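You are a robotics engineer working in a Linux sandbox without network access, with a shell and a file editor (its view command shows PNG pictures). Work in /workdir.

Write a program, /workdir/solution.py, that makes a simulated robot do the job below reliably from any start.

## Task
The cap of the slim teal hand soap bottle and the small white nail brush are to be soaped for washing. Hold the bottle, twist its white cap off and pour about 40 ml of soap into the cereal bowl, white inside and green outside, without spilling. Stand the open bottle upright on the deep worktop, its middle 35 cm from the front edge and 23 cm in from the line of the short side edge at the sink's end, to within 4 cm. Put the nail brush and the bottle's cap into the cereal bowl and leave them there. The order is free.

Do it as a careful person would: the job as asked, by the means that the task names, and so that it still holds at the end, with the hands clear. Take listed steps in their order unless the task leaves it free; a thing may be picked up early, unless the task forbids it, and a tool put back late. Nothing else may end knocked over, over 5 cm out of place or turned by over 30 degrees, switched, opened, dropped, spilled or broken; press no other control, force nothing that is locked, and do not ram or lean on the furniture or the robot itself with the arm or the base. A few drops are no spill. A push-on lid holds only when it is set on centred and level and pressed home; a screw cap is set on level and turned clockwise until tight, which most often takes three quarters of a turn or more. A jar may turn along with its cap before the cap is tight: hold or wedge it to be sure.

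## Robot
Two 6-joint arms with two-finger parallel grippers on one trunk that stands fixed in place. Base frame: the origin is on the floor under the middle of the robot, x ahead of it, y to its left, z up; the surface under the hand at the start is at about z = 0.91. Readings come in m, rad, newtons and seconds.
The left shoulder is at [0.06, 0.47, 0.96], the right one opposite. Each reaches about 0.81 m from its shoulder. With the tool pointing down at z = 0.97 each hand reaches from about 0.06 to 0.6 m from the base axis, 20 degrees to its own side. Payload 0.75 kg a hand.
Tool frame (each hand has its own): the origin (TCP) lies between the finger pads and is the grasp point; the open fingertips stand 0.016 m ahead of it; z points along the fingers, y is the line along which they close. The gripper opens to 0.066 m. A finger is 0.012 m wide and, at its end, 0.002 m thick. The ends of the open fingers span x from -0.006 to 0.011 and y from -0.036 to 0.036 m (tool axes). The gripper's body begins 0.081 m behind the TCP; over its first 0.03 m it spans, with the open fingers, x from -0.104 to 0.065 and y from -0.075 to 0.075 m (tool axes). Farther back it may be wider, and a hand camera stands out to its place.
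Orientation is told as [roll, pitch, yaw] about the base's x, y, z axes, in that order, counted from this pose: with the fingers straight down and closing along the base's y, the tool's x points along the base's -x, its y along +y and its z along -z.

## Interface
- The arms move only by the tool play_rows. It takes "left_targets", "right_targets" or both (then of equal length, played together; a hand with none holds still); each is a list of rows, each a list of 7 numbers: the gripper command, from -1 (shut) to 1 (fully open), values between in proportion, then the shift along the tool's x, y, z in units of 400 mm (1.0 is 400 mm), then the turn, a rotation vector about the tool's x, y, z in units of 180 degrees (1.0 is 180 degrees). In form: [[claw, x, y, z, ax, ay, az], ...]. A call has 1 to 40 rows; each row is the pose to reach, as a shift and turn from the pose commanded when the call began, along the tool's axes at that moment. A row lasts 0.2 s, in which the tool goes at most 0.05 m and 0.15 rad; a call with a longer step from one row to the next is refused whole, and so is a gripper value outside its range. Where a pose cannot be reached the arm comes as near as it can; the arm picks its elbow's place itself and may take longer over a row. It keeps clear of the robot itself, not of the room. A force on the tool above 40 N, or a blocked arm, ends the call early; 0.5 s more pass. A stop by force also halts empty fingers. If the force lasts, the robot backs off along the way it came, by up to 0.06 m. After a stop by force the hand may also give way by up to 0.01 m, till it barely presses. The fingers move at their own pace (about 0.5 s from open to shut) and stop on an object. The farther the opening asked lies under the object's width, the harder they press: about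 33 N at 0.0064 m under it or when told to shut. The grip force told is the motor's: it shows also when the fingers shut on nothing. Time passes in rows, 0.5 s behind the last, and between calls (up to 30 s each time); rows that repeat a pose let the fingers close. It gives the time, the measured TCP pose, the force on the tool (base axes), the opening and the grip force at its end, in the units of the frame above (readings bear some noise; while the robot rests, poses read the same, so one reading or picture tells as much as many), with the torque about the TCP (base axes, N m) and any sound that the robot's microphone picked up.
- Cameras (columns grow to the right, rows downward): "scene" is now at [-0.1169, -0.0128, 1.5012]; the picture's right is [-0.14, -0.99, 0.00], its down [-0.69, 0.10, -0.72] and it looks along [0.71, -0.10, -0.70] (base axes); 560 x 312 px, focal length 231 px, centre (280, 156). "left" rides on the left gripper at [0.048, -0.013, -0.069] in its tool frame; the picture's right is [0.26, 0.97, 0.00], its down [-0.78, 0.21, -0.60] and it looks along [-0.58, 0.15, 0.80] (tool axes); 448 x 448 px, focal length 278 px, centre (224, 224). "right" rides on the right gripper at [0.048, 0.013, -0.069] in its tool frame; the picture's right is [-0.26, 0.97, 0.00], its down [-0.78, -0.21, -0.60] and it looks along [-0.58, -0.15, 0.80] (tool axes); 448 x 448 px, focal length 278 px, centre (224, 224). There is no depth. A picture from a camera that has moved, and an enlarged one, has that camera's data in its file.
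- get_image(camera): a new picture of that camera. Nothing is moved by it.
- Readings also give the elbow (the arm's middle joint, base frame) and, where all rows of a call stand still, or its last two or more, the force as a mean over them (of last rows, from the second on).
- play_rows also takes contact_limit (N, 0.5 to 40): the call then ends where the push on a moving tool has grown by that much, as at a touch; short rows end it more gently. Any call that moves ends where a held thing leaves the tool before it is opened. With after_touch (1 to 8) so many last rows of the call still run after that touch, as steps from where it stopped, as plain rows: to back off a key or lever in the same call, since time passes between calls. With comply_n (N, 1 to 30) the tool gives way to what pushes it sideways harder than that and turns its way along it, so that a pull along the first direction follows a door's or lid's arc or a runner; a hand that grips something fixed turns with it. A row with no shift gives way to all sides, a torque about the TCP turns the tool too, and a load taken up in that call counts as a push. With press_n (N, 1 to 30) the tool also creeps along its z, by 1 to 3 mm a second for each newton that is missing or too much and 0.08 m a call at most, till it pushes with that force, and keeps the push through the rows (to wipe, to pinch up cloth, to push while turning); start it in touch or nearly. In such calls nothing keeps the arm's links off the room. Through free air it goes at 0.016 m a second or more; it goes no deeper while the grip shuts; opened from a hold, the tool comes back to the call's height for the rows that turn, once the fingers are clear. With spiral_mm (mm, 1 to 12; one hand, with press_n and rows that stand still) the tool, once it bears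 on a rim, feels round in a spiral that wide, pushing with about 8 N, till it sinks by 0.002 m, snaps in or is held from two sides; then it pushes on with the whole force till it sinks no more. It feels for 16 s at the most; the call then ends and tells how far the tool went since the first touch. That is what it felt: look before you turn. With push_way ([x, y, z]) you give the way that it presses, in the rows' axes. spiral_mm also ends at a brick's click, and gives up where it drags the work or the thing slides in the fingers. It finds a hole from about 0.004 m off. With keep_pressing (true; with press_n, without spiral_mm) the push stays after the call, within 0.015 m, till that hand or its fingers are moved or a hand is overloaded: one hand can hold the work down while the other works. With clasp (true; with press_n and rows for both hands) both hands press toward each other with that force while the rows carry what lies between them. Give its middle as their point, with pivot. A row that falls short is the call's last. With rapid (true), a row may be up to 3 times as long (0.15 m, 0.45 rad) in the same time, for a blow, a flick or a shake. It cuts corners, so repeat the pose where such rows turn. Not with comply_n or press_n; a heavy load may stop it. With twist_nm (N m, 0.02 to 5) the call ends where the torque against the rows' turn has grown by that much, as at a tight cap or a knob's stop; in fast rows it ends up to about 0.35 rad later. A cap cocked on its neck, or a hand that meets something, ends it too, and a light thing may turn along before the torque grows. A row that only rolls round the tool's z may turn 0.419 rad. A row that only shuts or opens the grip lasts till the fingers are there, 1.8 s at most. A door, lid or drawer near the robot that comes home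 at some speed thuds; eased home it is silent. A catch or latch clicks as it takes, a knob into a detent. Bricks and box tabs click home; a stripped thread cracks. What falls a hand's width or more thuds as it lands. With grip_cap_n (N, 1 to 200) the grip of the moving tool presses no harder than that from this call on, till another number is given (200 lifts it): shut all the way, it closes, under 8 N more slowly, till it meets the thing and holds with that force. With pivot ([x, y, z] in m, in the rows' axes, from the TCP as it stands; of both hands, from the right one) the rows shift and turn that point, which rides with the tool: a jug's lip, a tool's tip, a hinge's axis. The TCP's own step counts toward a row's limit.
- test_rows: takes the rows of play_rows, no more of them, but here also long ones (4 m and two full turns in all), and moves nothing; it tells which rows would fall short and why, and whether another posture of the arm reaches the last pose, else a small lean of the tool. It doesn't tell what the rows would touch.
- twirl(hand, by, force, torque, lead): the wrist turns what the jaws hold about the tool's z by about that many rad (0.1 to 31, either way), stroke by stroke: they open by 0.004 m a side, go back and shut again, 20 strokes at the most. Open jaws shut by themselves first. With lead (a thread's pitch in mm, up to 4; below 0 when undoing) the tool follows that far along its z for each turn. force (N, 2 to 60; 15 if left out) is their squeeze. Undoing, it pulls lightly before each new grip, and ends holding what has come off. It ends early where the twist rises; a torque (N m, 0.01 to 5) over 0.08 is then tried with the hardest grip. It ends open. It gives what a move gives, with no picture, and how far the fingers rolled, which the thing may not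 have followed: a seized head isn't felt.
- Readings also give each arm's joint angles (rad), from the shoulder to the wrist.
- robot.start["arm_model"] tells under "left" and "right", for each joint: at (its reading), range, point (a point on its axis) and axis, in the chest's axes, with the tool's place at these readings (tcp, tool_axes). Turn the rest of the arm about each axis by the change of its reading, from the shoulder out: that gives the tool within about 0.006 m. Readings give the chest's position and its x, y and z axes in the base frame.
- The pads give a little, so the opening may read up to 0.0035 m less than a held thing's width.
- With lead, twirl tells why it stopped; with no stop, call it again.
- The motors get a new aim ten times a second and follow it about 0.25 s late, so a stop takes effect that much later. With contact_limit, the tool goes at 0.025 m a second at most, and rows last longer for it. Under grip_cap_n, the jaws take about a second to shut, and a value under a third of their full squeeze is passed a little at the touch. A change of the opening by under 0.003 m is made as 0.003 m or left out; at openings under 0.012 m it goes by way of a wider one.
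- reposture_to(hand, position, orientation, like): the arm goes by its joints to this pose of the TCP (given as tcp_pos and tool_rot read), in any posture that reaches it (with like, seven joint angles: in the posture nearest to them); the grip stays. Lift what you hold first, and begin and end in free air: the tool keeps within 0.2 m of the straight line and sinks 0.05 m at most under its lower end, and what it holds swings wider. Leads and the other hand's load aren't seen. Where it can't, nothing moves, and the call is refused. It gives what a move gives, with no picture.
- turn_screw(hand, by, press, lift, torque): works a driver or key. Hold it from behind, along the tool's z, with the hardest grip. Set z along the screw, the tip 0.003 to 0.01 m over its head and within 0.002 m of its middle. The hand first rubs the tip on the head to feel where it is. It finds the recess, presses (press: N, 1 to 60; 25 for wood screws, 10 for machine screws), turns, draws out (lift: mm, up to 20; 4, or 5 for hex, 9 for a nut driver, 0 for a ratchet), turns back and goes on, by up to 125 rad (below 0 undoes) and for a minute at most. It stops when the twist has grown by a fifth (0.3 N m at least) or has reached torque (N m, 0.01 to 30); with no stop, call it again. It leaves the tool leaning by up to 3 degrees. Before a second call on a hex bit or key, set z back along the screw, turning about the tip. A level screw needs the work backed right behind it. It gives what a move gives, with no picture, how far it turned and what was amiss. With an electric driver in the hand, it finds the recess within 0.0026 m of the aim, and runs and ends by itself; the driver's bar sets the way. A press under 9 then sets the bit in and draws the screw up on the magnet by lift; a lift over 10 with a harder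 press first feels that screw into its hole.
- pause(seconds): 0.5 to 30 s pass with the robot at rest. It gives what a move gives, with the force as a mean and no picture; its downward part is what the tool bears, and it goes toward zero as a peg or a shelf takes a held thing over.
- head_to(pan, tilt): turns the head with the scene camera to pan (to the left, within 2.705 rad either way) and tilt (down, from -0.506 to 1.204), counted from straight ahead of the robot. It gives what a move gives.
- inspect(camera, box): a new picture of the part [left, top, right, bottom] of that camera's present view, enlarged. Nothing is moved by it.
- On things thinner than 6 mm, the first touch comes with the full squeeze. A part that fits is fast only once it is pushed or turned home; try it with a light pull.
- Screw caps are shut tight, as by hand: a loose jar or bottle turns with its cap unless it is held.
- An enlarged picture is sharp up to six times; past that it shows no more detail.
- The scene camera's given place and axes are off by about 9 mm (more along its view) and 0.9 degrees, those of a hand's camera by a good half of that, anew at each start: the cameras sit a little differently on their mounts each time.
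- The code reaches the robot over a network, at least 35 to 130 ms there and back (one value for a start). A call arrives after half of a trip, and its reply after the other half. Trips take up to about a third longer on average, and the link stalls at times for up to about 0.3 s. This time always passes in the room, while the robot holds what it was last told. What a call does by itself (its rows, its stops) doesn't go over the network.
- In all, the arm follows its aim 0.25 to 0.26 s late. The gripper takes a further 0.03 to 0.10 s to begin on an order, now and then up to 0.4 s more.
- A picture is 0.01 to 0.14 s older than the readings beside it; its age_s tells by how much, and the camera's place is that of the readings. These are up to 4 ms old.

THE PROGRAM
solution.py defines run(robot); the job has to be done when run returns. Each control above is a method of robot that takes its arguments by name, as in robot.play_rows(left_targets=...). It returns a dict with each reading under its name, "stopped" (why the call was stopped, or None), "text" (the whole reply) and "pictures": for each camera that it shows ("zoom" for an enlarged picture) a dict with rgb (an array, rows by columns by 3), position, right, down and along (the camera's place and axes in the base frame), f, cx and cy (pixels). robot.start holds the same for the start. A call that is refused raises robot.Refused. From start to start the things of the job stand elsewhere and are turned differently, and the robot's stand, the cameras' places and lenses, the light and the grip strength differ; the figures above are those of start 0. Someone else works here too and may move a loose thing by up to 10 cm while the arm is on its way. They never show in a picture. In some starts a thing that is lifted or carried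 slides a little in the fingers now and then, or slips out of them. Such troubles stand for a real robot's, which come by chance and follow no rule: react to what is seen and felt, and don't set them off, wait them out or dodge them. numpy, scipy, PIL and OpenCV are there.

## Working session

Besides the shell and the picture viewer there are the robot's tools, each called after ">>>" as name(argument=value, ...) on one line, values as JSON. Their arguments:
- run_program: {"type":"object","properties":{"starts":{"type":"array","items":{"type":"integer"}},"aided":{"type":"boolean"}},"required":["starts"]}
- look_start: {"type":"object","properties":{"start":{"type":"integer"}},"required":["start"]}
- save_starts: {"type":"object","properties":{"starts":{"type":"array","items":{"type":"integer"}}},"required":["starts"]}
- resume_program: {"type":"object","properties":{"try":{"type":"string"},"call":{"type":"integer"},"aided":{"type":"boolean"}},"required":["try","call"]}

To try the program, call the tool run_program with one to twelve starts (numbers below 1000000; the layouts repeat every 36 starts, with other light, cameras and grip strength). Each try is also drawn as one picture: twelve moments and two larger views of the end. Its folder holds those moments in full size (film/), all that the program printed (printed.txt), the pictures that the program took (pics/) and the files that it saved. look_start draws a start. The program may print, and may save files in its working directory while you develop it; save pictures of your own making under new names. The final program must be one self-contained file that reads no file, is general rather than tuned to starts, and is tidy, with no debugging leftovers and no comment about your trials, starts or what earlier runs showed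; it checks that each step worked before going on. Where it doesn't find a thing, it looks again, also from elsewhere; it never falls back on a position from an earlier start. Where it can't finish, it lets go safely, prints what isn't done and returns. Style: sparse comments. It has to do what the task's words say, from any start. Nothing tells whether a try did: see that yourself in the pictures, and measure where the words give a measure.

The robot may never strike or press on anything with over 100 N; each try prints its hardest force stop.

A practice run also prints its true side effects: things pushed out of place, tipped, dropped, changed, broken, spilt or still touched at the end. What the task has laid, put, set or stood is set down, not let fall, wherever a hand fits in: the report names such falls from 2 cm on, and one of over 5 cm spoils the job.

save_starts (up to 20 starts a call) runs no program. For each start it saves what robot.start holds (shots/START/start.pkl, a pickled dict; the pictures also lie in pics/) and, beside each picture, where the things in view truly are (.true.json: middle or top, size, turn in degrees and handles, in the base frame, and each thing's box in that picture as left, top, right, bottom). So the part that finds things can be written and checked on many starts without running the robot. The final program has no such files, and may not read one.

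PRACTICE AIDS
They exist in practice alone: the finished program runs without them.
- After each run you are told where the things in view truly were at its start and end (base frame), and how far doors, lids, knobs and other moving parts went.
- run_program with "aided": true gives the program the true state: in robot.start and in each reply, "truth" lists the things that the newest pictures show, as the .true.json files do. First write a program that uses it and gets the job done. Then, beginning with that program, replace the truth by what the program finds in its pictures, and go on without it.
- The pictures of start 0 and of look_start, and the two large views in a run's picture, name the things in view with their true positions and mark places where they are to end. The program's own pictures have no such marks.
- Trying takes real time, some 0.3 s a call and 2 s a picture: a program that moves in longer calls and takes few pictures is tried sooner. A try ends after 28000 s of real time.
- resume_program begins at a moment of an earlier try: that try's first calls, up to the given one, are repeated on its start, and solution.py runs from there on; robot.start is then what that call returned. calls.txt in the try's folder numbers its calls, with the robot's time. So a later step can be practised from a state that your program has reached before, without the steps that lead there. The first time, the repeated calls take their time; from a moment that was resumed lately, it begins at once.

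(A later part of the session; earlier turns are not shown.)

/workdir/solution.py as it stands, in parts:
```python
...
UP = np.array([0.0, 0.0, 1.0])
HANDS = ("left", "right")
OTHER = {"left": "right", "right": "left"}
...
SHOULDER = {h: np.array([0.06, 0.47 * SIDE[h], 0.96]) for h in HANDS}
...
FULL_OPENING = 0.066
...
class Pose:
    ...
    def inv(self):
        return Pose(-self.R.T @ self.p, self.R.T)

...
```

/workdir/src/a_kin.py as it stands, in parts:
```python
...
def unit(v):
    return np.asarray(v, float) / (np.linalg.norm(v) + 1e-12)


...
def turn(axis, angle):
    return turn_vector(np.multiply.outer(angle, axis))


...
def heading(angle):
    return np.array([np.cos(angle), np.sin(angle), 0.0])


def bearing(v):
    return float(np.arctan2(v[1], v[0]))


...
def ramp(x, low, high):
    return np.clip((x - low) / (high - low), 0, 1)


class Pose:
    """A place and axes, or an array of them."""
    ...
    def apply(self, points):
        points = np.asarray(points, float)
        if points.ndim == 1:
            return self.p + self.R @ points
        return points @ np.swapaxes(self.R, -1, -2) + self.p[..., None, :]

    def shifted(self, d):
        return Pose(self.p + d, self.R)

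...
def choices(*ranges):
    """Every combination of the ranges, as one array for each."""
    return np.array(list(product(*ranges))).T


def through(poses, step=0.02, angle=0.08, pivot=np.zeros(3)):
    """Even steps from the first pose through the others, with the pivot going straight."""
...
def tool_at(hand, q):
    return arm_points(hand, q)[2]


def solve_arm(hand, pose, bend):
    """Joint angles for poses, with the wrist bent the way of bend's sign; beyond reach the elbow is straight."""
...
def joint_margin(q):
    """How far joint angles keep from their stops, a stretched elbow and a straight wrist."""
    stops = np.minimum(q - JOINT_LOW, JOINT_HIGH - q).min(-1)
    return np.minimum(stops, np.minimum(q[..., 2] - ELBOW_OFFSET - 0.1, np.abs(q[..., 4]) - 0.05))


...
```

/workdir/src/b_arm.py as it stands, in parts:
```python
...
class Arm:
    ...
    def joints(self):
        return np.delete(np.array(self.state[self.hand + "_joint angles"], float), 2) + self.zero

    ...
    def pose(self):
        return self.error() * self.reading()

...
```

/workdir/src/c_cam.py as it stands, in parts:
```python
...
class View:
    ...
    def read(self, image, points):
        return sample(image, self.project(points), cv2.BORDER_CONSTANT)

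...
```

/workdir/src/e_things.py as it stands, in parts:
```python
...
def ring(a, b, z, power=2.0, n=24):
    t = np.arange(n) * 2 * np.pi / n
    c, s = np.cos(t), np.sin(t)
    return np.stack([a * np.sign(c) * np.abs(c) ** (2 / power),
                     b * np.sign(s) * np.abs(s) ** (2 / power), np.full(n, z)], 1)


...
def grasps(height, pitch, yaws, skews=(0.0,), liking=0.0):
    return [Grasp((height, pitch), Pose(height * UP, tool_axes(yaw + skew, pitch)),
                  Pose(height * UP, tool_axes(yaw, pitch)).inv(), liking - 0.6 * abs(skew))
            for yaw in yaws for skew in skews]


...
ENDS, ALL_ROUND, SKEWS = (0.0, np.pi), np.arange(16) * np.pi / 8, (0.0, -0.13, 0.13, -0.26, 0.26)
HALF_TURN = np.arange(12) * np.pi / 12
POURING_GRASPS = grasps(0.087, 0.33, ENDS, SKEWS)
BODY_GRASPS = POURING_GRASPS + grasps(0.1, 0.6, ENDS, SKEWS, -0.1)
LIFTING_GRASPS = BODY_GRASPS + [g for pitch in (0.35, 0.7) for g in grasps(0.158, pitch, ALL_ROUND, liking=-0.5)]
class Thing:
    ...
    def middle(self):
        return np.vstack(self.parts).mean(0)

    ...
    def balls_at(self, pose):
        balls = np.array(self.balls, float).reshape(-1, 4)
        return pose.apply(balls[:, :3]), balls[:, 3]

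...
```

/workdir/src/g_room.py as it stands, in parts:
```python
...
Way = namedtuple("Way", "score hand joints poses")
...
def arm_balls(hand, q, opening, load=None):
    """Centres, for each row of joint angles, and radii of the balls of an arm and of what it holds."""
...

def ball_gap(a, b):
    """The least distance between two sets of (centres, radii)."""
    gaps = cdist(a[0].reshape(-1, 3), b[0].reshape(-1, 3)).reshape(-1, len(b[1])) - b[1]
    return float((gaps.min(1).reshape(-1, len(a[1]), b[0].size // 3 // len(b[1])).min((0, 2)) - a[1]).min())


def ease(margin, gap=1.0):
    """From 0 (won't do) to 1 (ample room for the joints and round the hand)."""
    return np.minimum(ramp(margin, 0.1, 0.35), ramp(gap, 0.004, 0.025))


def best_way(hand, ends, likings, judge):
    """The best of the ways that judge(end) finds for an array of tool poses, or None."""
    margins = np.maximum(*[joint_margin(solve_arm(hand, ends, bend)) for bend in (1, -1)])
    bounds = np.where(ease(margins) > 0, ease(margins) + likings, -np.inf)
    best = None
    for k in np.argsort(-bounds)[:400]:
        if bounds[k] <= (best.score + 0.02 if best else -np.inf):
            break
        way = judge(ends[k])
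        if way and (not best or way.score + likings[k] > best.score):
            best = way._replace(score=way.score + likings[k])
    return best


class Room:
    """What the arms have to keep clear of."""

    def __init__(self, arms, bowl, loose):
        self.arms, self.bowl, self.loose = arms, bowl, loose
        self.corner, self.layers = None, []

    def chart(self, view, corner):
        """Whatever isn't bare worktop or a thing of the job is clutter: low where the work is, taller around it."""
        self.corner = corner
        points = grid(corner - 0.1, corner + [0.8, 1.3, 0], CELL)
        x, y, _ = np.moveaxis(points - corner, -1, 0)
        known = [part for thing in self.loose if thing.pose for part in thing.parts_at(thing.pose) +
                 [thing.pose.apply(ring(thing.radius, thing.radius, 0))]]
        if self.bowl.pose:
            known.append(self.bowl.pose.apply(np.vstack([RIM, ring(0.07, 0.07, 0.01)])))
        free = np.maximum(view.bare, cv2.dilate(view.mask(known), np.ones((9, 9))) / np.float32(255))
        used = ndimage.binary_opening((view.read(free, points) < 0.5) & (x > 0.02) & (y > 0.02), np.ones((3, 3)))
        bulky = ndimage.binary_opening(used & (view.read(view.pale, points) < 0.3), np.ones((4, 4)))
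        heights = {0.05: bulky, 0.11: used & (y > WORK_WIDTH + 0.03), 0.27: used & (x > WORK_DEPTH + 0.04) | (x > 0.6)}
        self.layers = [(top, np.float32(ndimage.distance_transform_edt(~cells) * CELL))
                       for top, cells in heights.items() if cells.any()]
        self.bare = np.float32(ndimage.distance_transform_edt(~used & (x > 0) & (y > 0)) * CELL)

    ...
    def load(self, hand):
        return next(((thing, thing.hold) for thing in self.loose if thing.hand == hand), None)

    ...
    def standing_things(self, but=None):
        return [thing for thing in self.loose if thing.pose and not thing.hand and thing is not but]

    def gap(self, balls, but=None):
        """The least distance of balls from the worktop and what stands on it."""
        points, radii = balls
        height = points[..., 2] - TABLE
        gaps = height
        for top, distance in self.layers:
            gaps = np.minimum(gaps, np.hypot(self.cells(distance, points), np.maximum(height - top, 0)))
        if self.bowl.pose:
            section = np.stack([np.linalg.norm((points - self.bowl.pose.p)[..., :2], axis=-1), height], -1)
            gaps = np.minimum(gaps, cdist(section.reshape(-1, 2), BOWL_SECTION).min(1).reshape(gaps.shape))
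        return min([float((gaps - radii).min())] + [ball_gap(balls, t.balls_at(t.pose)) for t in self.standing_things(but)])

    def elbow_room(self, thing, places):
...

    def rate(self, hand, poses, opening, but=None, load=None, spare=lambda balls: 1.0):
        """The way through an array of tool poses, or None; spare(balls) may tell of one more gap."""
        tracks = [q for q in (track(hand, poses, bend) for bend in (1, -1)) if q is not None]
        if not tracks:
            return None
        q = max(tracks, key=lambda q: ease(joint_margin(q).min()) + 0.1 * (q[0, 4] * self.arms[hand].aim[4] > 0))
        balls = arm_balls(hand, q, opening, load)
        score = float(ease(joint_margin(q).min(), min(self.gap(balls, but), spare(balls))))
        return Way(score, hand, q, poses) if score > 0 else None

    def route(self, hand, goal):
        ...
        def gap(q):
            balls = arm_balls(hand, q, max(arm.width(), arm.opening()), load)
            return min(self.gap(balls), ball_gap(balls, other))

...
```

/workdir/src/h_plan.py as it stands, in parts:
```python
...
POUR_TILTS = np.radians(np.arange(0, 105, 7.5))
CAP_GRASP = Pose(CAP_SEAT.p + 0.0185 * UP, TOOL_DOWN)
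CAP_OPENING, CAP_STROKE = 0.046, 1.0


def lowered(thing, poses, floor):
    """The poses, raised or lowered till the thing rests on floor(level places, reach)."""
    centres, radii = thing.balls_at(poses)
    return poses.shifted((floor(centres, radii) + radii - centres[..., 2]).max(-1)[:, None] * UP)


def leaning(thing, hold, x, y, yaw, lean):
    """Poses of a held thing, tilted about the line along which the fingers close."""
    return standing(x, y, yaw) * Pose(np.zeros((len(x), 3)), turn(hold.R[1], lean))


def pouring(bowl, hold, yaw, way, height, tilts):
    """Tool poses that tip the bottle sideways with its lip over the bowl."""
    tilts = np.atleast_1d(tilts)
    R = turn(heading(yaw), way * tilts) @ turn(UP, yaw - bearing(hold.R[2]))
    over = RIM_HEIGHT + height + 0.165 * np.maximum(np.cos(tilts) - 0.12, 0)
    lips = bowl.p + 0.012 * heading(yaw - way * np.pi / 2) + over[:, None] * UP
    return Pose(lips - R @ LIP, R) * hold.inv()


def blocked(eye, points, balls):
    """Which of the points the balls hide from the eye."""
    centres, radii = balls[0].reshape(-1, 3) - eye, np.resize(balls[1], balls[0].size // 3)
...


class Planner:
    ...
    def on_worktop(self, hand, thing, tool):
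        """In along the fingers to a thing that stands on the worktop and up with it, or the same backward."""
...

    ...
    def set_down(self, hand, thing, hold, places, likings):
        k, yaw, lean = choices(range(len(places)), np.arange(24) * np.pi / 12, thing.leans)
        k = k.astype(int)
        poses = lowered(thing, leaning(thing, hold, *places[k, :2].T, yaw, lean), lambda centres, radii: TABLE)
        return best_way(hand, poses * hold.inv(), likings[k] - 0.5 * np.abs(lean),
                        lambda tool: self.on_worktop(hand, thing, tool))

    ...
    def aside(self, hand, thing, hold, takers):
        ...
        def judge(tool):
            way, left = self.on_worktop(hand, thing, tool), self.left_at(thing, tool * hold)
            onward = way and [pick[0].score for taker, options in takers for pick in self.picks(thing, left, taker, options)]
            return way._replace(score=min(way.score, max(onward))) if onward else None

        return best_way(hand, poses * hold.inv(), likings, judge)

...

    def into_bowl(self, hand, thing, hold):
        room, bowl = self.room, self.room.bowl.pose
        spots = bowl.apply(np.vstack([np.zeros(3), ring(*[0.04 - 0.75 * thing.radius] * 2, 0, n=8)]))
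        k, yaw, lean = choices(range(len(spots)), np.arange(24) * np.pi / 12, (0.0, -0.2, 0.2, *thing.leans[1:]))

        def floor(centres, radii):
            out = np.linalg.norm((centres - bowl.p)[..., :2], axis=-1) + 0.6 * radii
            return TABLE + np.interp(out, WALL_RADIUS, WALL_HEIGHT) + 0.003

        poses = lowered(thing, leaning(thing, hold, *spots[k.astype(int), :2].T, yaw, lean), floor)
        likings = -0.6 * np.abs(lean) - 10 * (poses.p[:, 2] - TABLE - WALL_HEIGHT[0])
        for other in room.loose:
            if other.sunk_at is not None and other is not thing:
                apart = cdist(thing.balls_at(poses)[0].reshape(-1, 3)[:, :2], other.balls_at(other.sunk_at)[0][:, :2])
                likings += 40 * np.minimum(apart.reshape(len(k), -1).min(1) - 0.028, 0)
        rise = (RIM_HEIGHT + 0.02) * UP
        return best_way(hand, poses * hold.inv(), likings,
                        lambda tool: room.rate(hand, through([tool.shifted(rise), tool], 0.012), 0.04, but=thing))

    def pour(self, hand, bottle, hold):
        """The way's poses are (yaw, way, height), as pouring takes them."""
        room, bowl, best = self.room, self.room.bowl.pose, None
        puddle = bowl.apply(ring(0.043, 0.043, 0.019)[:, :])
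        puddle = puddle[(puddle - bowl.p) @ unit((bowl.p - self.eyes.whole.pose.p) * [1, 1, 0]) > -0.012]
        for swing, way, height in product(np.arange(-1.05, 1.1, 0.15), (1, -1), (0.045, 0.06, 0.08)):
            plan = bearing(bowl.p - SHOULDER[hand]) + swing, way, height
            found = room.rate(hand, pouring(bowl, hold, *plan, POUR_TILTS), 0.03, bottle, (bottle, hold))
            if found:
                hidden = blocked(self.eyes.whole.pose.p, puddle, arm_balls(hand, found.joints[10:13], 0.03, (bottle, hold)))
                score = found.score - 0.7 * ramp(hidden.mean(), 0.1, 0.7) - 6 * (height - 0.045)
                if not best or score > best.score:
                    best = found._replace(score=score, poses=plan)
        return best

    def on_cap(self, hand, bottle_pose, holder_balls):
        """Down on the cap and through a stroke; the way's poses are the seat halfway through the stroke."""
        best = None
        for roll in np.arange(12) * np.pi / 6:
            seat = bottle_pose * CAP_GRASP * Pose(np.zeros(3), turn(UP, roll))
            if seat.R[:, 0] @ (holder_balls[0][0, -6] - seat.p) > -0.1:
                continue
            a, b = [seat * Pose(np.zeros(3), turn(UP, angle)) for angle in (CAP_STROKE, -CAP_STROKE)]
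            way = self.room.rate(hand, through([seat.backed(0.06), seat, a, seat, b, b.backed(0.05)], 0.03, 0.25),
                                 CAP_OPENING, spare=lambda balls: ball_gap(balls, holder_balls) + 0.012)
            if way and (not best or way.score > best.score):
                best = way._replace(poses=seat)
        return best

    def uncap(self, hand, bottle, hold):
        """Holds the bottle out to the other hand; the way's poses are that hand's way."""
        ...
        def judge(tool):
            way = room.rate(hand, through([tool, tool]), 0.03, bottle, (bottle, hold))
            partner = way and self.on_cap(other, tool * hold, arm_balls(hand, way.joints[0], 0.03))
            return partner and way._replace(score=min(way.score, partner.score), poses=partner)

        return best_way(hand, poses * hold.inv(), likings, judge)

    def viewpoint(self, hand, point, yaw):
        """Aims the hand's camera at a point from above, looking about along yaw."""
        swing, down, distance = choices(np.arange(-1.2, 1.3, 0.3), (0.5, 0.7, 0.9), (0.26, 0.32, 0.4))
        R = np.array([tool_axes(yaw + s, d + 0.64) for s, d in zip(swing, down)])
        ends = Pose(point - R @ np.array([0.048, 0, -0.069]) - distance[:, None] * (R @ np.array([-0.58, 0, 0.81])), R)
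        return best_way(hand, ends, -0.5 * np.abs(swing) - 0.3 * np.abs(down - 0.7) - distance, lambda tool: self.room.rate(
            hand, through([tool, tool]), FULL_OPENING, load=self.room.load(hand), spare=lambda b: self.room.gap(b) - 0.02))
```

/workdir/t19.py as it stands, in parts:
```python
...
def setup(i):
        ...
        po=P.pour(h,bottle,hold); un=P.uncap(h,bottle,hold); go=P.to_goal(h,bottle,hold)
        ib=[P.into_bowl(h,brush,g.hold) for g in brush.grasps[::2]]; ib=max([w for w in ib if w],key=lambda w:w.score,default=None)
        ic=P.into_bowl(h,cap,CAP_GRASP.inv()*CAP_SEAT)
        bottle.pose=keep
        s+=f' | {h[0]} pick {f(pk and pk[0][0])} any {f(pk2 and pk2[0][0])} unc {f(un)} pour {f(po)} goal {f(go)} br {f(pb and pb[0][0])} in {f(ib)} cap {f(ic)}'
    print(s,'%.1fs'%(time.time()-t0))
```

View /workdir/v/a.png

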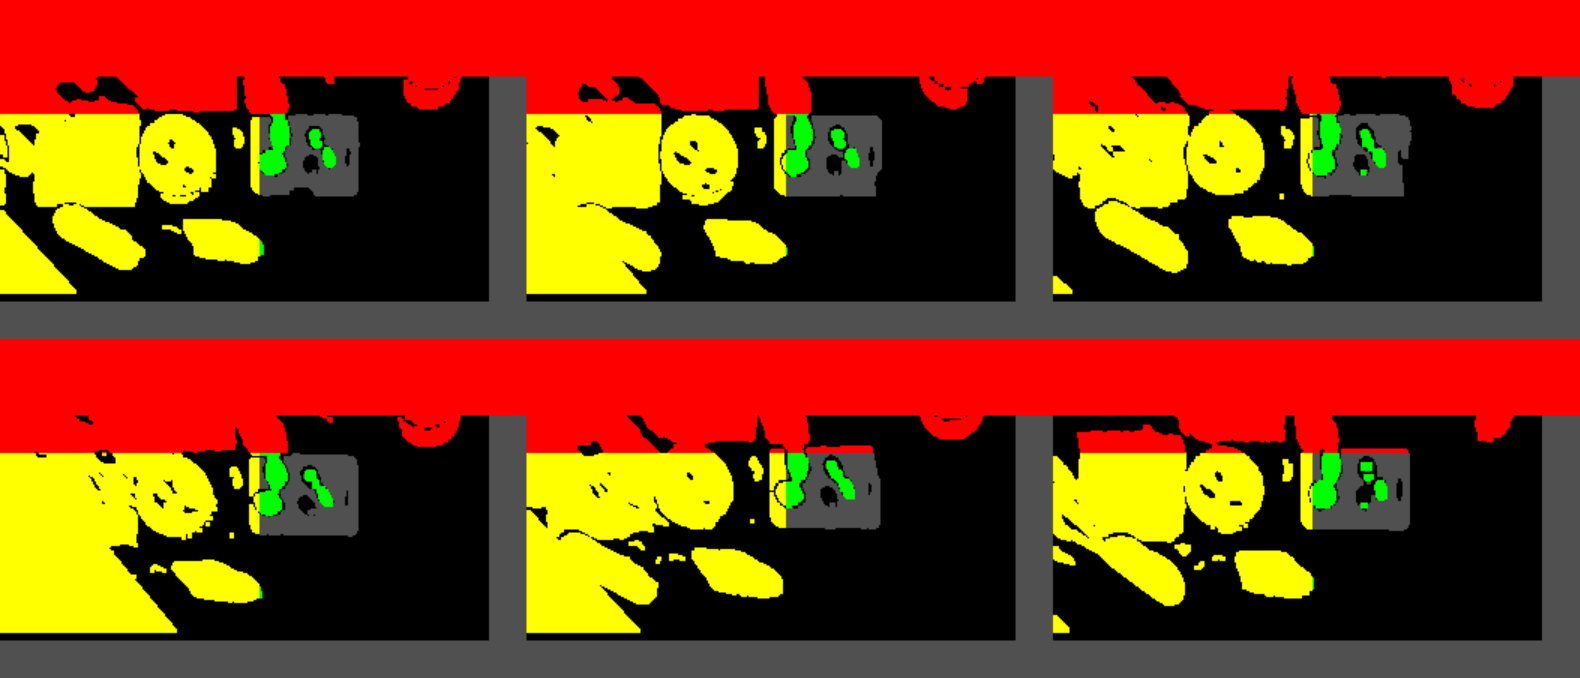

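```bash
cd /workdir && python3 - <<'EOF'
s=open('src/g_room.py').read()
a=s.index('def ball_gap'); b=s.index('def ease')
s=s[:a]+'''def ball_gap(balls, others):
    """For each row of balls, the least distance from the others."""
    centres, radii = balls
    gaps = cdist(centres.reshape(-1, 3), others[0].reshape(-1, 3)) - others[1]
    return (gaps.min(1).reshape(centres.shape[:-1]) - radii).min(-1)


'''+s[b:]
a=s.index('def best_way'); b=s.index('class Room')
s=s[:a]+s[b:]
s=s.replace('''        """The least distance of balls from the worktop and what stands on it."""''','''        """For each row of balls, the least distance from the worktop and what stands on it."""''')
s=s.replace('''        return min([float((gaps - radii).min())] + [ball_gap(balls, t.balls_at(t.pose)) for t in self.standing_things(but)])
''','''        things = [ball_gap(balls, thing.balls_at(thing.pose)) for thing in self.standing_things(but)]
        return np.min([(gaps - radii).min(-1), *things], 0)
''')
s=s.replace("spare=lambda balls: 1.0):","spare=None):").replace('''        score = float(ease(joint_margin(q).min(), min(self.gap(balls, but), spare(balls))))
        return Way(score, hand, q, poses) if score > 0 else None
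''','''        score = float(ease(joint_margin(q).min(), min(self.gap(balls, but).min(), spare(balls).min() if spare else 1.0)))
        return Way(score, hand, q, poses) if score > 0 else None

    def best_way(self, hand, ends, likings, judge, opening, but=None):
        """The best of the ways that judge(end) finds for an array of tool poses, or None."""
        q = [solve_arm(hand, ends, bend) for bend in (1, -1)]
        q = np.where((joint_margin(q[0]) > joint_margin(q[1]))[:, None], *q)
        bounds = np.where(ease(joint_margin(q)) > 0, ease(joint_margin(q)) + likings, -np.inf)
        order = np.argsort(-bounds)[:np.isfinite(bounds).sum()]
        best, floor, judged = None, -np.inf, 0
        for batch in np.split(order, np.arange(300, len(order), 300)):
            if not len(batch) or bounds[batch[0]] <= floor or judged > 300:
                break
            room = ease(joint_margin(q[batch]), self.gap(arm_balls(hand, q[batch], opening), but))
            for bound, k in sorted(zip((room + likings[batch])[room > 0], batch[room > 0]), reverse=True):
                if bound > floor:
                    way, judged = judge(ends[k]), judged + 1
                    if way and way.score + likings[k] > floor:
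                        best = way._replace(score=way.score + likings[k])
                        floor = best.score + 0.02
        return best
''')
s=s.replace("            return min(self.gap(balls), ball_gap(balls, other))","            return min(self.gap(balls).min(), ball_gap(balls, other).min())")
s=s.replace('''        heights = {0.05: bulky,''','''        bulky |= ndimage.binary_erosion(ndimage.binary_fill_holes(used), np.ones((17, 17)))
        heights = {0.05: bulky,''')
open('src/g_room.py','w').write(s)
s=open('src/h_plan.py').read()
s=s.replace('''        return best_way(hand, poses * hold.inv(), likings[k] - 0.5 * np.abs(lean),
                        lambda tool: self.on_worktop(hand, thing, tool))''','''        return self.room.best_way(hand, poses * hold.inv(), likings[k] - 0.5 * np.abs(lean),
                                  lambda tool: self.on_worktop(hand, thing, tool), thing.opening, thing)''')
s=s.replace('''if onward else None

        return best_way(hand, poses * hold.inv(), likings, judge)''','''if onward else None

        return room.best_way(hand, poses * hold.inv(), likings, judge, thing.opening, thing)''')
s=s.replace('''poses=partner)

        return best_way(hand, poses * hold.inv(), likings, judge)''','''poses=partner)

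        return room.best_way(hand, poses * hold.inv(), likings, judge, 0.03, bottle)''')
a=s.index('    def into_bowl'); b=s.index('    def pour')
s=s[:a]+'''    def into_bowl(self, hand, thing, hold):
        room, bowl = self.room, self.room.bowl.pose
        spots = bowl.apply(np.vstack([np.zeros(3), ring(0.012, 0.012, 0, n=6), ring(0.026, 0.026, 0, n=8)]))
        k, yaw, lean, roll = choices(range(len(spots)), np.arange(16) * np.pi / 8, np.arange(-3, 4) / 4, (0, -0.3, 0.3))
        poses = leaning(thing, hold, *spots[k.astype(int), :2].T, yaw, lean)
        poses = poses * Pose(np.zeros((len(k), 3)), turn(hold.R[2], roll)) * Pose(-thing.middle)

        def floor(centres, radii):
            out = np.linalg.norm((centres - bowl.p)[..., :2], axis=-1) + 0.6 * radii
            return TABLE + np.interp(out, WALL_RADIUS, WALL_HEIGHT) + 0.002

        poses = lowered(thing, poses, floor)
        likings = -0.3 * np.abs(lean) - 0.5 * np.abs(roll)
        for other in room.loose:
            if other.sunk_at is not None and other is not thing:
                likings += 25 * np.minimum(ball_gap(thing.balls_at(poses), other.balls_at(other.sunk_at)) - 0.004, 0)
        k, spare = choices(range(len(k)), (0.0, 0.006, 0.012))
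        poses = poses[k.astype(int)].shifted(spare[:, None] * UP)
        fall = poses.apply(thing.middle)[:, 2] - thing.middle[2] - TABLE - WALL_HEIGHT[0]
        likings = likings[k.astype(int)] - 25 * np.maximum(fall - 0.006, 0) - np.where(fall > 0.032, np.inf, 0)
        rise = (RIM_HEIGHT + 0.01) * UP
        return room.best_way(hand, poses * hold.inv(), likings, lambda tool: room.rate(
            hand, through([tool.shifted(rise), tool], 0.012), BOWL_OPENING, thing), BOWL_OPENING, thing)

'''+s[b:]
s=s.replace("CAP_OPENING, CAP_STROKE = 0.046, 1.0","CAP_OPENING, CAP_STROKE = 0.046, 1.0\nBOWL_OPENING = 0.04")
s=s.replace('''        return best_way(hand, ends, -0.5 * np.abs(swing) - 0.3 * np.abs(down - 0.7) - distance, lambda tool: self.room.rate(
            hand, through([tool, tool]), FULL_OPENING, load=self.room.load(hand), spare=lambda b: self.room.gap(b) - 0.02))''','''        room, likings = self.room, -0.5 * np.abs(swing) - 0.3 * np.abs(down - 0.7) - distance
        return room.best_way(hand, ends, likings, lambda tool: room.rate(
            hand, through([tool, tool]), FULL_OPENING, None, room.load(hand), lambda b: room.gap(b) - 0.02), FULL_OPENING)''')
open('src/h_plan.py','w').write(s)
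EOF
cat > t20.py <<'EOF'
exec(open('t19.py').read().split("if __name__")[0])
hold=POURING_GRASPS[0].hold
for i,h in ((0,'right'),(10,'left'),(26,'left')):
    room,P,bowl,bottle,cap,brush=setup(i); bottle.pose=None; b=bowl.pose
    puddle = b.apply(ring(0.043, 0.043, 0.019)); eye=P.eyes.whole.pose.p
    puddle = puddle[(puddle - b.p) @ unit((b.p - eye) * [1, 1, 0]) > -0.012]
    print(i,h)
    for way in (1,-1):
      for height in (.045,.08):
        s=''
        for swing in np.arange(-1.05,1.1,.15):
            T=pouring(b,hold,bearing(b.p - SHOULDER[h])+swing,way,height,POUR_TILTS); w=room.rate(h,T,.03,bottle,(bottle,hold))
            s+=' %.2f/%.1f'%(w.score,blocked(eye,puddle,arm_balls(h,w.joints[10:13],.03,(bottle,hold))).mean()) if w else '    --   '
        print('%2d %.3f'%(way,height),s)
    w=P.uncap(h,bottle,hold); T=tool_at(h,w.joints[0]); B=T*hold; print('uncap',B.p,np.degrees(np.arccos(B.R[2,2])),w.joints[0],w.poses.joints[[0,-1]],ball_gap(arm_balls(OTHER[h],w.poses.joints,CAP_OPENING),arm_balls(h,w.joints[0],.03))*1000)
for i in (26,2,34,0,11):
    room,P,bowl,bottle,cap,brush=setup(i); bottle.pose=None
    for h in HANDS:
        t0=time.time()
        for th,hs in ((brush,[g.hold for g in brush.grasps[::2]]),(cap,[CAP_GRASP.inv()*CAP_SEAT]+[g.hold for g in cap.grasps[::16]])):
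            W=[P.into_bowl(h,th,x) for x in hs]
            print(i,h,th.name[:4],' '.join('%5.2f/%2.0f'%(w.score,1000*((w.poses[-1]*x).apply(th.middle)[2]-th.middle[2]-TABLE-.0107)) if w else '   --   ' for w,x in zip(W,hs)),'%.1fs'%(time.time()-t0))
EOF
python3 t20.py
```

```text
0 right
 1 0.045     --       --       --       --       --       --       --       --       --       --       --       --       --       --       --   
 1 0.080  0.04/1.0 0.04/1.0 0.04/1.0 0.04/1.0 0.04/0.9 0.04/0.9    --       --    0.04/1.0 0.04/0.9 0.04/0.9 0.04/0.7 0.04/0.6 0.04/0.6 0.04/0.5
-1 0.045     --       --       --       --       --       --       --       --       --       --       --       --       --       --       --   
-1 0.080  0.04/1.0 0.04/1.0 0.04/1.0 0.04/1.0 0.04/0.8 0.04/0.6 0.04/0.5    --       --    0.04/0.0 0.04/0.0 0.04/0.0 0.04/0.0 0.04/0.0 0.04/0.0
uncap [0.34 0.18 0.95] 11.459155902604364 [ 1.16  0.81  0.72  0.    0.58 -0.  ] [[ 0.58  0.16  0.98  0.21  1.96 -1.31]
 [ 0.59  0.14  1.04  0.21  1.91 -0.32]] [51.88 43.17 35.67 23.26 20.86 12.33  5.6   2.04  5.6  12.33 20.86 23.26 20.86 12.33  5.6   2.04 14.03 26.5 ]
10 left
 1 0.045     --       --       --       --       --       --       --       --       --       --       --       --       --       --       --   
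 1 0.080  0.04/0.0 0.04/0.0 0.04/0.0 0.04/0.0 0.04/0.0 0.04/0.1    --       --    0.04/0.6 0.04/0.7 0.04/1.0 0.04/1.0 0.04/1.0 0.04/1.0 0.04/1.0
-1 0.045     --       --       --       --       --       --       --       --       --       --       --       --       --       --       --   
-1 0.080  0.04/0.6 0.04/0.6 0.04/0.7 0.04/0.8 0.04/0.9 0.04/1.0 0.04/1.0    --       --    0.04/0.9 0.04/1.0 0.04/1.0 0.04/1.0 0.04/1.0 0.04/1.0
uncap [ 0.29 -0.02  0.96] 22.918311805208702 [1.14 0.25 1.55 0.   0.51 0.  ] [[ 0.79  0.31  0.84  0.39  1.83 -1.08]
 [ 0.8   0.29  0.89  0.38  1.79 -2.09]] [51.88 43.17 35.67 23.26 20.86 12.33  5.6   2.04  5.6  12.33 20.86 23.26 20.86 12.33  5.6   2.04 14.03 26.5 ]
26 left
 1 0.045     --       --       --       --       --       --       --       --       --       --       --       --       --       --       --   
 1 0.080     --       --       --    0.04/0.0 0.04/0.0    --       --    0.04/0.4 0.04/0.7 0.04/0.9 0.04/0.9    --       --       --       --   
-1 0.045     --       --       --       --       --       --       --       --       --       --       --       --       --       --       --   
-1 0.080     --       --       --       --    0.04/0.9 0.04/0.7 0.04/0.6 0.04/0.7    --       --    0.04/1.0 0.04/1.0    --       --       --   
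uncap [0.35 0.03 0.96] 22.91831180520875 [ 0.85  0.26  1.53  0.72  0.77 -1.04] [[ 0.85  0.48  0.56  0.28  1.8  -0.67]
 [ 0.85  0.46  0.62  0.28  1.75 -1.68]] [51.88 40.23 23.26 20.86 12.33  5.6   2.04  5.6  12.33 20.86 23.26 20.86 12.33  5.6   2.04 14.03 26.5 ]
26 left nail -0.53/27 -0.37/28 -0.52/28 -0.27/29 -0.50/27 -0.64/32 -0.59/27 0.3s
26 left cap    --       --       --       --       --       --       --       --    0.6s
26 right nail -0.53/27 -0.37/28 -0.52/28 -0.27/29 -0.50/27 -0.64/32 -0.59/27 0.2s
26 right cap    --       --       --       --       --       --       --       --    0.5s
2 left nail    --       --       --       --       --    -0.64/32 -0.64/32 0.2s
2 left cap    --       --       --       --       --       --       --       --    0.5s
2 right nail  0.04/28  0.07/15  0.13/21  0.17/27  0.22/20 -0.09/26  0.28/17 0.4s
2 right cap -0.00/ 6  0.01/ 6 -0.13/10 -0.10/ 6 -0.02/14 -0.06/14 -0.20/17  0.22/18 1.0s
34 left nail -0.34/16 -0.34/29 -0.22/13 -0.26/25 -0.12/14 -0.18/23 -0.22/26 0.3s
34 left cap -0.68/19 -0.67/19    --    -0.48/18    --    -0.31/16    --       --    0.7s
34 right nail  0.06/22  0.16/21  0.13/21  0.21/17  0.26/27  0.13/23  0.40/17 0.4s
34 right cap  0.04/ 6  0.03/ 6 -0.05/16 -0.02/ 4 -0.00/14  0.03/ 2 -0.07/ 4  0.22/18 0.9s
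0 left nail -0.30/16 -0.34/29 -0.18/13 -0.23/31 -0.08/14 -0.17/23 -0.18/23 0.3s
0 left cap -0.48/19 -0.43/19    --    -0.33/18    --    -0.26/16    --       --    0.7s
0 right nail  0.95/ 8  0.91/ 8  0.95/ 8  0.83/ 8  0.88/ 8  0.69/13  0.70/15 0.2s
0 right cap  0.80/14  0.81/ 8  0.85/ 8  0.90/ 8  0.79/10  0.83/10  0.67/12  0.75/10 0.6s
11 left nail    --       --       --       --       --       --       --    0.2s
11 left cap    --       --       --       --       --       --       --       --    0.3s
11 right nail  0.29/13  0.25/20  0.40/14  0.34/23  0.51/ 8  0.25/20  0.45/23 0.3s
11 right cap  0.26/ 6  0.29/ 6  0.14/ 7  0.36/ 4  0.02/14  0.43/ 2  0.08/10  0.28/19 0.9s
```

```bash
cd /workdir && python3 - <<'EOF'
s=open('src/h_plan.py').read()
s=s.replace("""def pouring(bowl, hold, yaw, way, height, tilts):
    \"\"\"Tool poses that tip the bottle sideways with its lip over the bowl.\"\"\"
    tilts = np.atleast_1d(tilts)""","""def pouring(bowl, hold, style, tilts):
    \"\"\"Tool poses that tip the bottle sideways with its lip over the bowl.\"\"\"
    yaw, way, height, short = style""")
s=s.replace("lips = bowl.p + 0.012 * heading(yaw - way * np.pi / 2) + over[:, None] * UP","lips = bowl.p + 0.006 * heading(yaw - way * np.pi / 2) - short * heading(yaw) + over[:, None] * UP")
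a=s.index('    def pour('); b=s.index('    def on_cap')
s=s[:a]+'''    def pour(self, hand, bottle, hold):
        """The way's poses are the style that pouring takes; those that leave the puddle in view come first."""
        room, bowl, eye, best = self.room, self.room.bowl.pose, self.eyes.whole.pose.p, None
        puddle = bowl.apply(ring(0.043, 0.043, 0.019))
        puddle = puddle[(puddle - bowl.p) @ unit((bowl.p - eye) * [1, 1, 0]) > -0.012]
        for height, short, swing, way in product((0.05, 0.07, 0.095), (0.012, 0.026), np.arange(-7, 8) * 0.15, (1, -1)):
            liking = -6 * (height - 0.05) - 8 * (short - 0.012) - 0.1 * abs(swing)
            if best and best.score > 1 + liking:
                continue
            style = bearing(bowl.p - SHOULDER[hand]) + swing, way, height, short
            found = room.rate(hand, pouring(bowl, hold, style, POUR_TILTS), 0.03, bottle, (bottle, hold))
            if found:
                hidden = blocked(eye, puddle, arm_balls(hand, found.joints[10:13], 0.03, (bottle, hold)))
                score = found.score + liking - 0.7 * ramp(hidden.mean(), 0.1, 0.7)
                if not best or score > best.score:
                    best = found._replace(score=score, poses=style)
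        return best

'''+s[b:]
s=s.replace("CAP_OPENING, CAP_STROKE = 0.046, 1.0\nBOWL_OPENING = 0.04","CAP_OPENING, CAP_STROKE = 0.042, 0.8\nBOWL_OPENING = 0.036")
s=s.replace("ring(0.026, 0.026, 0, n=8)]))","ring(0.025, 0.025, 0, n=8),\n                                      ring(0.04, 0.04, 0, n=10)]))").replace("fall > 0.032","fall > 0.04").replace("choices(range(len(k)), (0.0, 0.006, 0.012))","choices(range(len(k)), (0.0, 0.007, 0.014, 0.021))")
s=s.replace("ball_gap(balls, holder_balls) + 0.012","ball_gap(balls, holder_balls) + 0.016")
open('src/h_plan.py','w').write(s)
s=open('src/e_things.py').read()
s=s.replace("POURING_GRASPS = grasps(0.087, 0.33, ENDS, SKEWS)","POURING_GRASPS = grasps(0.083, 0.25, ENDS, SKEWS) + grasps(0.087, 0.33, ENDS, SKEWS, -0.1)")
s=s.replace("grasps(0.1, 0.6, ENDS, SKEWS, -0.1)","grasps(0.1, 0.6, ENDS, SKEWS, -0.15)")
open('src/e_things.py','w').write(s)
s=open('t19.py').read()
s=s.replace("""pour {f(po)}""","""pour {f(po)} {np.array(po.poses[2:])*1000 if po else "         "}""").replace("ib=[P.into_bowl(h,brush,g.hold) for g in brush.grasps[::2]]","ib=[P.into_bowl(h,brush,g.hold) for g in brush.grasps[::12]]")
open('t19.py','w').write(s)
EOF
python3 t19.py
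```

```text
 0 | l pick 0.29 any 0.50 unc 0.68 pour 0.69 [95. 12.] goal 1.00 br 0.75 in -0.06 cap -0.42 | r pick 0.82 any 0.85 unc 0.76 pour 0.70 [95. 12.] goal 1.00 br  --  in 0.95 cap 0.76 0.9s
 1 | l pick 1.00 any 1.00 unc 0.68 pour 0.69 [95. 12.] goal 1.00 br 0.75 in -0.18 cap -0.66 | r pick 1.00 any 1.00 unc 0.76 pour 0.70 [95. 12.] goal 1.00 br 0.62 in 0.95 cap 0.76 0.9s
 2 | l pick 0.92 any 0.92 unc 0.68 pour 0.60 [70. 26.] goal 1.00 br 0.75 in -0.65 cap  --  | r pick  --  any  --  unc 0.76 pour 0.69 [95. 12.] goal -0.68 br  --  in 0.35 cap -0.00 0.8s
 3 | l pick  --  any 0.13 unc 0.76 pour 0.69 [95. 12.] goal 0.20 br 0.66 in 0.60 cap 0.54 | r pick 0.01 any 0.69 unc 0.76 pour 0.69 [95. 12.] goal 0.90 br  --  in 0.88 cap 0.72 0.8s
 4 | l pick  --  any -0.47 unc 0.76 pour 0.60 [70. 26.] goal  --  br 0.75 in -0.56 cap  --  | r pick 0.46 any 0.85 unc 0.76 pour 0.70 [95. 12.] goal 1.00 br 0.74 in 0.95 cap 0.76 0.7s
 5 | l pick  --  any  --  unc 0.68 pour  --            goal  --  br 0.74 in  --  cap  --  | r pick 0.30 any 0.85 unc 0.68 pour 0.70 [95. 12.] goal 1.00 br 0.74 in 0.95 cap 0.76 0.9s
 6 | l pick 0.91 any 0.91 unc 0.76 pour -0.40 [50. 26.] goal -0.09 br 0.75 in  --  cap  --  | r pick 1.00 any 1.00 unc 0.76 pour 0.70 [95. 12.] goal 1.00 br  --  in 0.95 cap 0.76 0.7s
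 7 | l pick 0.92 any 0.92 unc 0.68 pour 0.69 [95. 12.] goal -0.08 br 0.71 in -0.22 cap -0.66 | r pick  --  any 0.50 unc 0.68 pour 0.70 [95. 12.] goal 1.00 br  --  in 0.95 cap 0.76 0.9s
 8 | l pick 0.90 any 0.90 unc 0.67 pour 0.69 [95. 12.] goal 1.00 br 0.75 in 0.88 cap 0.75 | r pick  --  any  --  unc 0.76 pour 0.69 [95. 12.] goal -0.09 br  --  in 0.95 cap 0.76 0.7s
 9 | l pick 0.50 any 0.50 unc 0.68 pour 0.69 [95. 12.] goal 1.00 br 0.75 in 0.20 cap -0.16 | r pick 0.74 any 0.85 unc 0.76 pour 0.70 [95. 12.] goal 1.00 br  --  in 0.95 cap 0.76 0.9s
10 | l pick 0.74 any 0.85 unc 0.62 pour 0.69 [95. 12.] goal 1.00 br 0.75 in 0.95 cap 0.76 | r pick  --  any  --  unc 0.76 pour 0.69 [95. 12.] goal -0.09 br  --  in 0.60 cap 0.54 0.8s
11 | l pick 0.92 any 0.92 unc 0.68 pour  --            goal -0.08 br 0.75 in  --  cap  --  | r pick  --  any 0.50 unc 0.68 pour 0.69 [95. 12.] goal 0.64 br  --  in 0.51 cap 0.30 0.9s
12 | l pick 1.00 any 1.00 unc 0.68 pour 0.69 [95. 12.] goal -0.08 br 0.75 in -0.22 cap -0.66 | r pick  --  any 0.38 unc 0.68 pour 0.69 [95. 12.] goal 1.00 br  --  in 0.95 cap 0.76 0.9s
13 | l pick  --  any  --  unc 0.68 pour -0.09 [70. 26.] goal  --  br 0.75 in  --  cap  --  | r pick 0.74 any 0.74 unc 0.68 pour 0.70 [95. 12.] goal 1.00 br 0.62 in 0.95 cap 0.76 0.8s
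14 | l pick 1.00 any 1.00 unc 0.60 pour 0.69 [95. 12.] goal 1.00 br  --  in 0.40 cap -0.06 | r pick 0.55 any 0.55 unc 0.68 pour 0.70 [95. 12.] goal -0.08 br  --  in 0.95 cap 0.76 0.9s
15 | l pick 0.43 any 0.50 unc 0.76 pour  --            goal -0.09 br 0.71 in  --  cap  --  | r pick 0.90 any 0.90 unc 0.76 pour 0.70 [95. 12.] goal 1.00 br 0.69 in 0.95 cap 0.76 0.7s
16 | l pick  --  any -0.30 unc 0.68 pour 0.69 [95. 12.] goal -0.08 br 0.75 in -0.26 cap -0.81 | r pick  --  any 0.85 unc 0.68 pour 0.70 [95. 12.] goal 1.00 br  --  in 0.95 cap 0.76 0.9s
17 | l pick -0.09 any -0.09 unc 0.68 pour 0.69 [95. 12.] goal -0.09 br 0.75 in -0.00 cap -0.42 | r pick 0.42 any 0.85 unc 0.76 pour 0.70 [95. 12.] goal 1.00 br  --  in 0.95 cap 0.76 1.0s
18 | l pick 0.76 any 0.85 unc 0.76 pour 0.69 [95. 12.] goal 1.00 br 0.74 in -0.39 cap -0.81 | r pick 0.65 any 0.65 unc 0.76 pour 0.70 [95. 12.] goal 0.90 br  --  in 0.95 cap 0.76 0.7s
19 | l pick 0.84 any 0.84 unc 0.76 pour 0.60 [95. 12.] goal 1.00 br 0.71 in -0.46 cap  --  | r pick  --  any 0.50 unc 0.76 pour 0.69 [95. 12.] goal 0.47 br  --  in 0.95 cap 0.76 0.7s
20 | l pick  --  any -0.31 unc 0.68 pour 0.69 [95. 12.] goal 1.00 br 0.75 in -0.26 cap -0.66 | r pick 0.74 any 0.75 unc 0.76 pour 0.70 [95. 12.] goal 1.00 br  --  in 0.95 cap 0.76 0.8s
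21 | l pick  --  any 0.61 unc 0.53 pour 0.69 [95. 12.] goal 0.65 br -0.05 in 0.95 cap 0.76 | r pick  --  any  --  unc 0.76 pour 0.69 [95. 12.] goal  --  br  --  in 0.40 cap 0.07 0.8s
22 | l pick 0.84 any 0.84 unc 0.76 pour 0.60 [70. 26.] goal -0.09 br 0.75 in -0.56 cap  --  | r pick 0.84 any 0.85 unc 0.76 pour 0.70 [95. 12.] goal 1.00 br 0.66 in 0.95 cap 0.76 0.7s
23 | l pick 1.00 any 1.00 unc 0.68 pour 0.69 [95. 12.] goal 1.00 br 0.75 in -0.39 cap -0.81 | r pick  --  any 0.25 unc 0.76 pour 0.69 [95. 12.] goal -0.66 br  --  in 0.60 cap 0.37 0.9s
24 | l pick  --  any  --  unc 0.68 pour  --            goal  --  br 0.74 in  --  cap  --  | r pick 0.66 any 0.85 unc 0.68 pour 0.70 [95. 12.] goal 1.00 br 0.75 in 0.95 cap 0.76 0.8s
25 | l pick  --  any 0.72 unc 0.68 pour 0.69 [95. 12.] goal 1.00 br 0.74 in 0.95 cap 0.76 | r pick  --  any  --  unc 0.76 pour 0.69 [95. 12.] goal -0.09 br  --  in 0.40 cap 0.23 0.8s
26 | l pick 0.87 any 0.87 unc 0.60 pour 0.69 [95. 12.] goal 0.98 br 0.75 in -0.41 cap -0.81 | r pick  --  any  --  unc 0.68 pour 0.69 [95. 12.] goal  --  br  --  in -0.41 cap -0.81 0.8s
27 | l pick 0.92 any 0.92 unc 0.68 pour 0.69 [95. 12.] goal 1.00 br 0.75 in 0.40 cap 0.07 | r pick 0.52 any 0.52 unc 0.76 pour 0.69 [95. 12.] goal 1.00 br  --  in 0.95 cap 0.76 0.9s
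28 | l pick 0.92 any 0.92 unc 0.46 pour 0.69 [95. 12.] goal 0.98 br 0.75 in 0.78 cap 0.70 | r pick  --  any  --  unc 0.68 pour 0.69 [95. 12.] goal  --  br  --  in 0.71 cap 0.54 0.9s
29 | l pick 0.84 any 0.85 unc 0.68 pour 0.12 [70. 26.] goal -0.08 br 0.75 in  --  cap  --  | r pick  --  any 0.50 unc 0.68 pour 0.69 [95. 12.] goal 0.36 br  --  in 0.95 cap 0.75 0.8s
30 | l pick  --  any 0.50 unc 0.68 pour  --            goal -0.08 br 0.75 in  --  cap  --  | r pick 0.73 any 0.73 unc 0.68 pour 0.69 [95. 12.] goal 0.64 br 0.74 in 0.69 cap 0.54 0.9s
31 | l pick  --  any  --  unc 0.68 pour 0.69 [95. 12.] goal -0.09 br 0.74 in -0.46 cap  --  | r pick 0.82 any 0.85 unc 0.76 pour 0.70 [95. 12.] goal 1.00 br  --  in 0.95 cap 0.76 0.9s
32 | l pick  --  any  --  unc 0.76 pour 0.60 [70. 26.] goal -0.09 br 0.75 in -0.56 cap  --  | r pick  --  any 0.50 unc 0.76 pour 0.70 [95. 12.] goal 1.00 br 0.66 in 0.95 cap 0.76 0.7s
33 | l pick  --  any  --  unc 0.68 pour 0.69 [95. 12.] goal -0.09 br 0.75 in -0.56 cap  --  | r pick 0.65 any 0.85 unc 0.76 pour 0.70 [95. 12.] goal 1.00 br 0.01 in 0.95 cap 0.76 0.9s
34 | l pick 0.92 any 0.92 unc 0.68 pour 0.69 [95. 12.] goal 1.00 br 0.75 in -0.12 cap -0.65 | r pick  --  any 0.31 unc 0.76 pour 0.69 [95. 12.] goal -0.69 br  --  in 0.44 cap 0.07 0.9s
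35 | l pick 1.00 any 1.00 unc 0.68 pour 0.69 [95. 12.] goal 1.00 br 0.75 in 0.58 cap 0.37 | r pick  --  any  --  unc 0.76 pour 0.69 [95. 12.] goal  --  br  --  in 0.58 cap 0.37 0.9s
```

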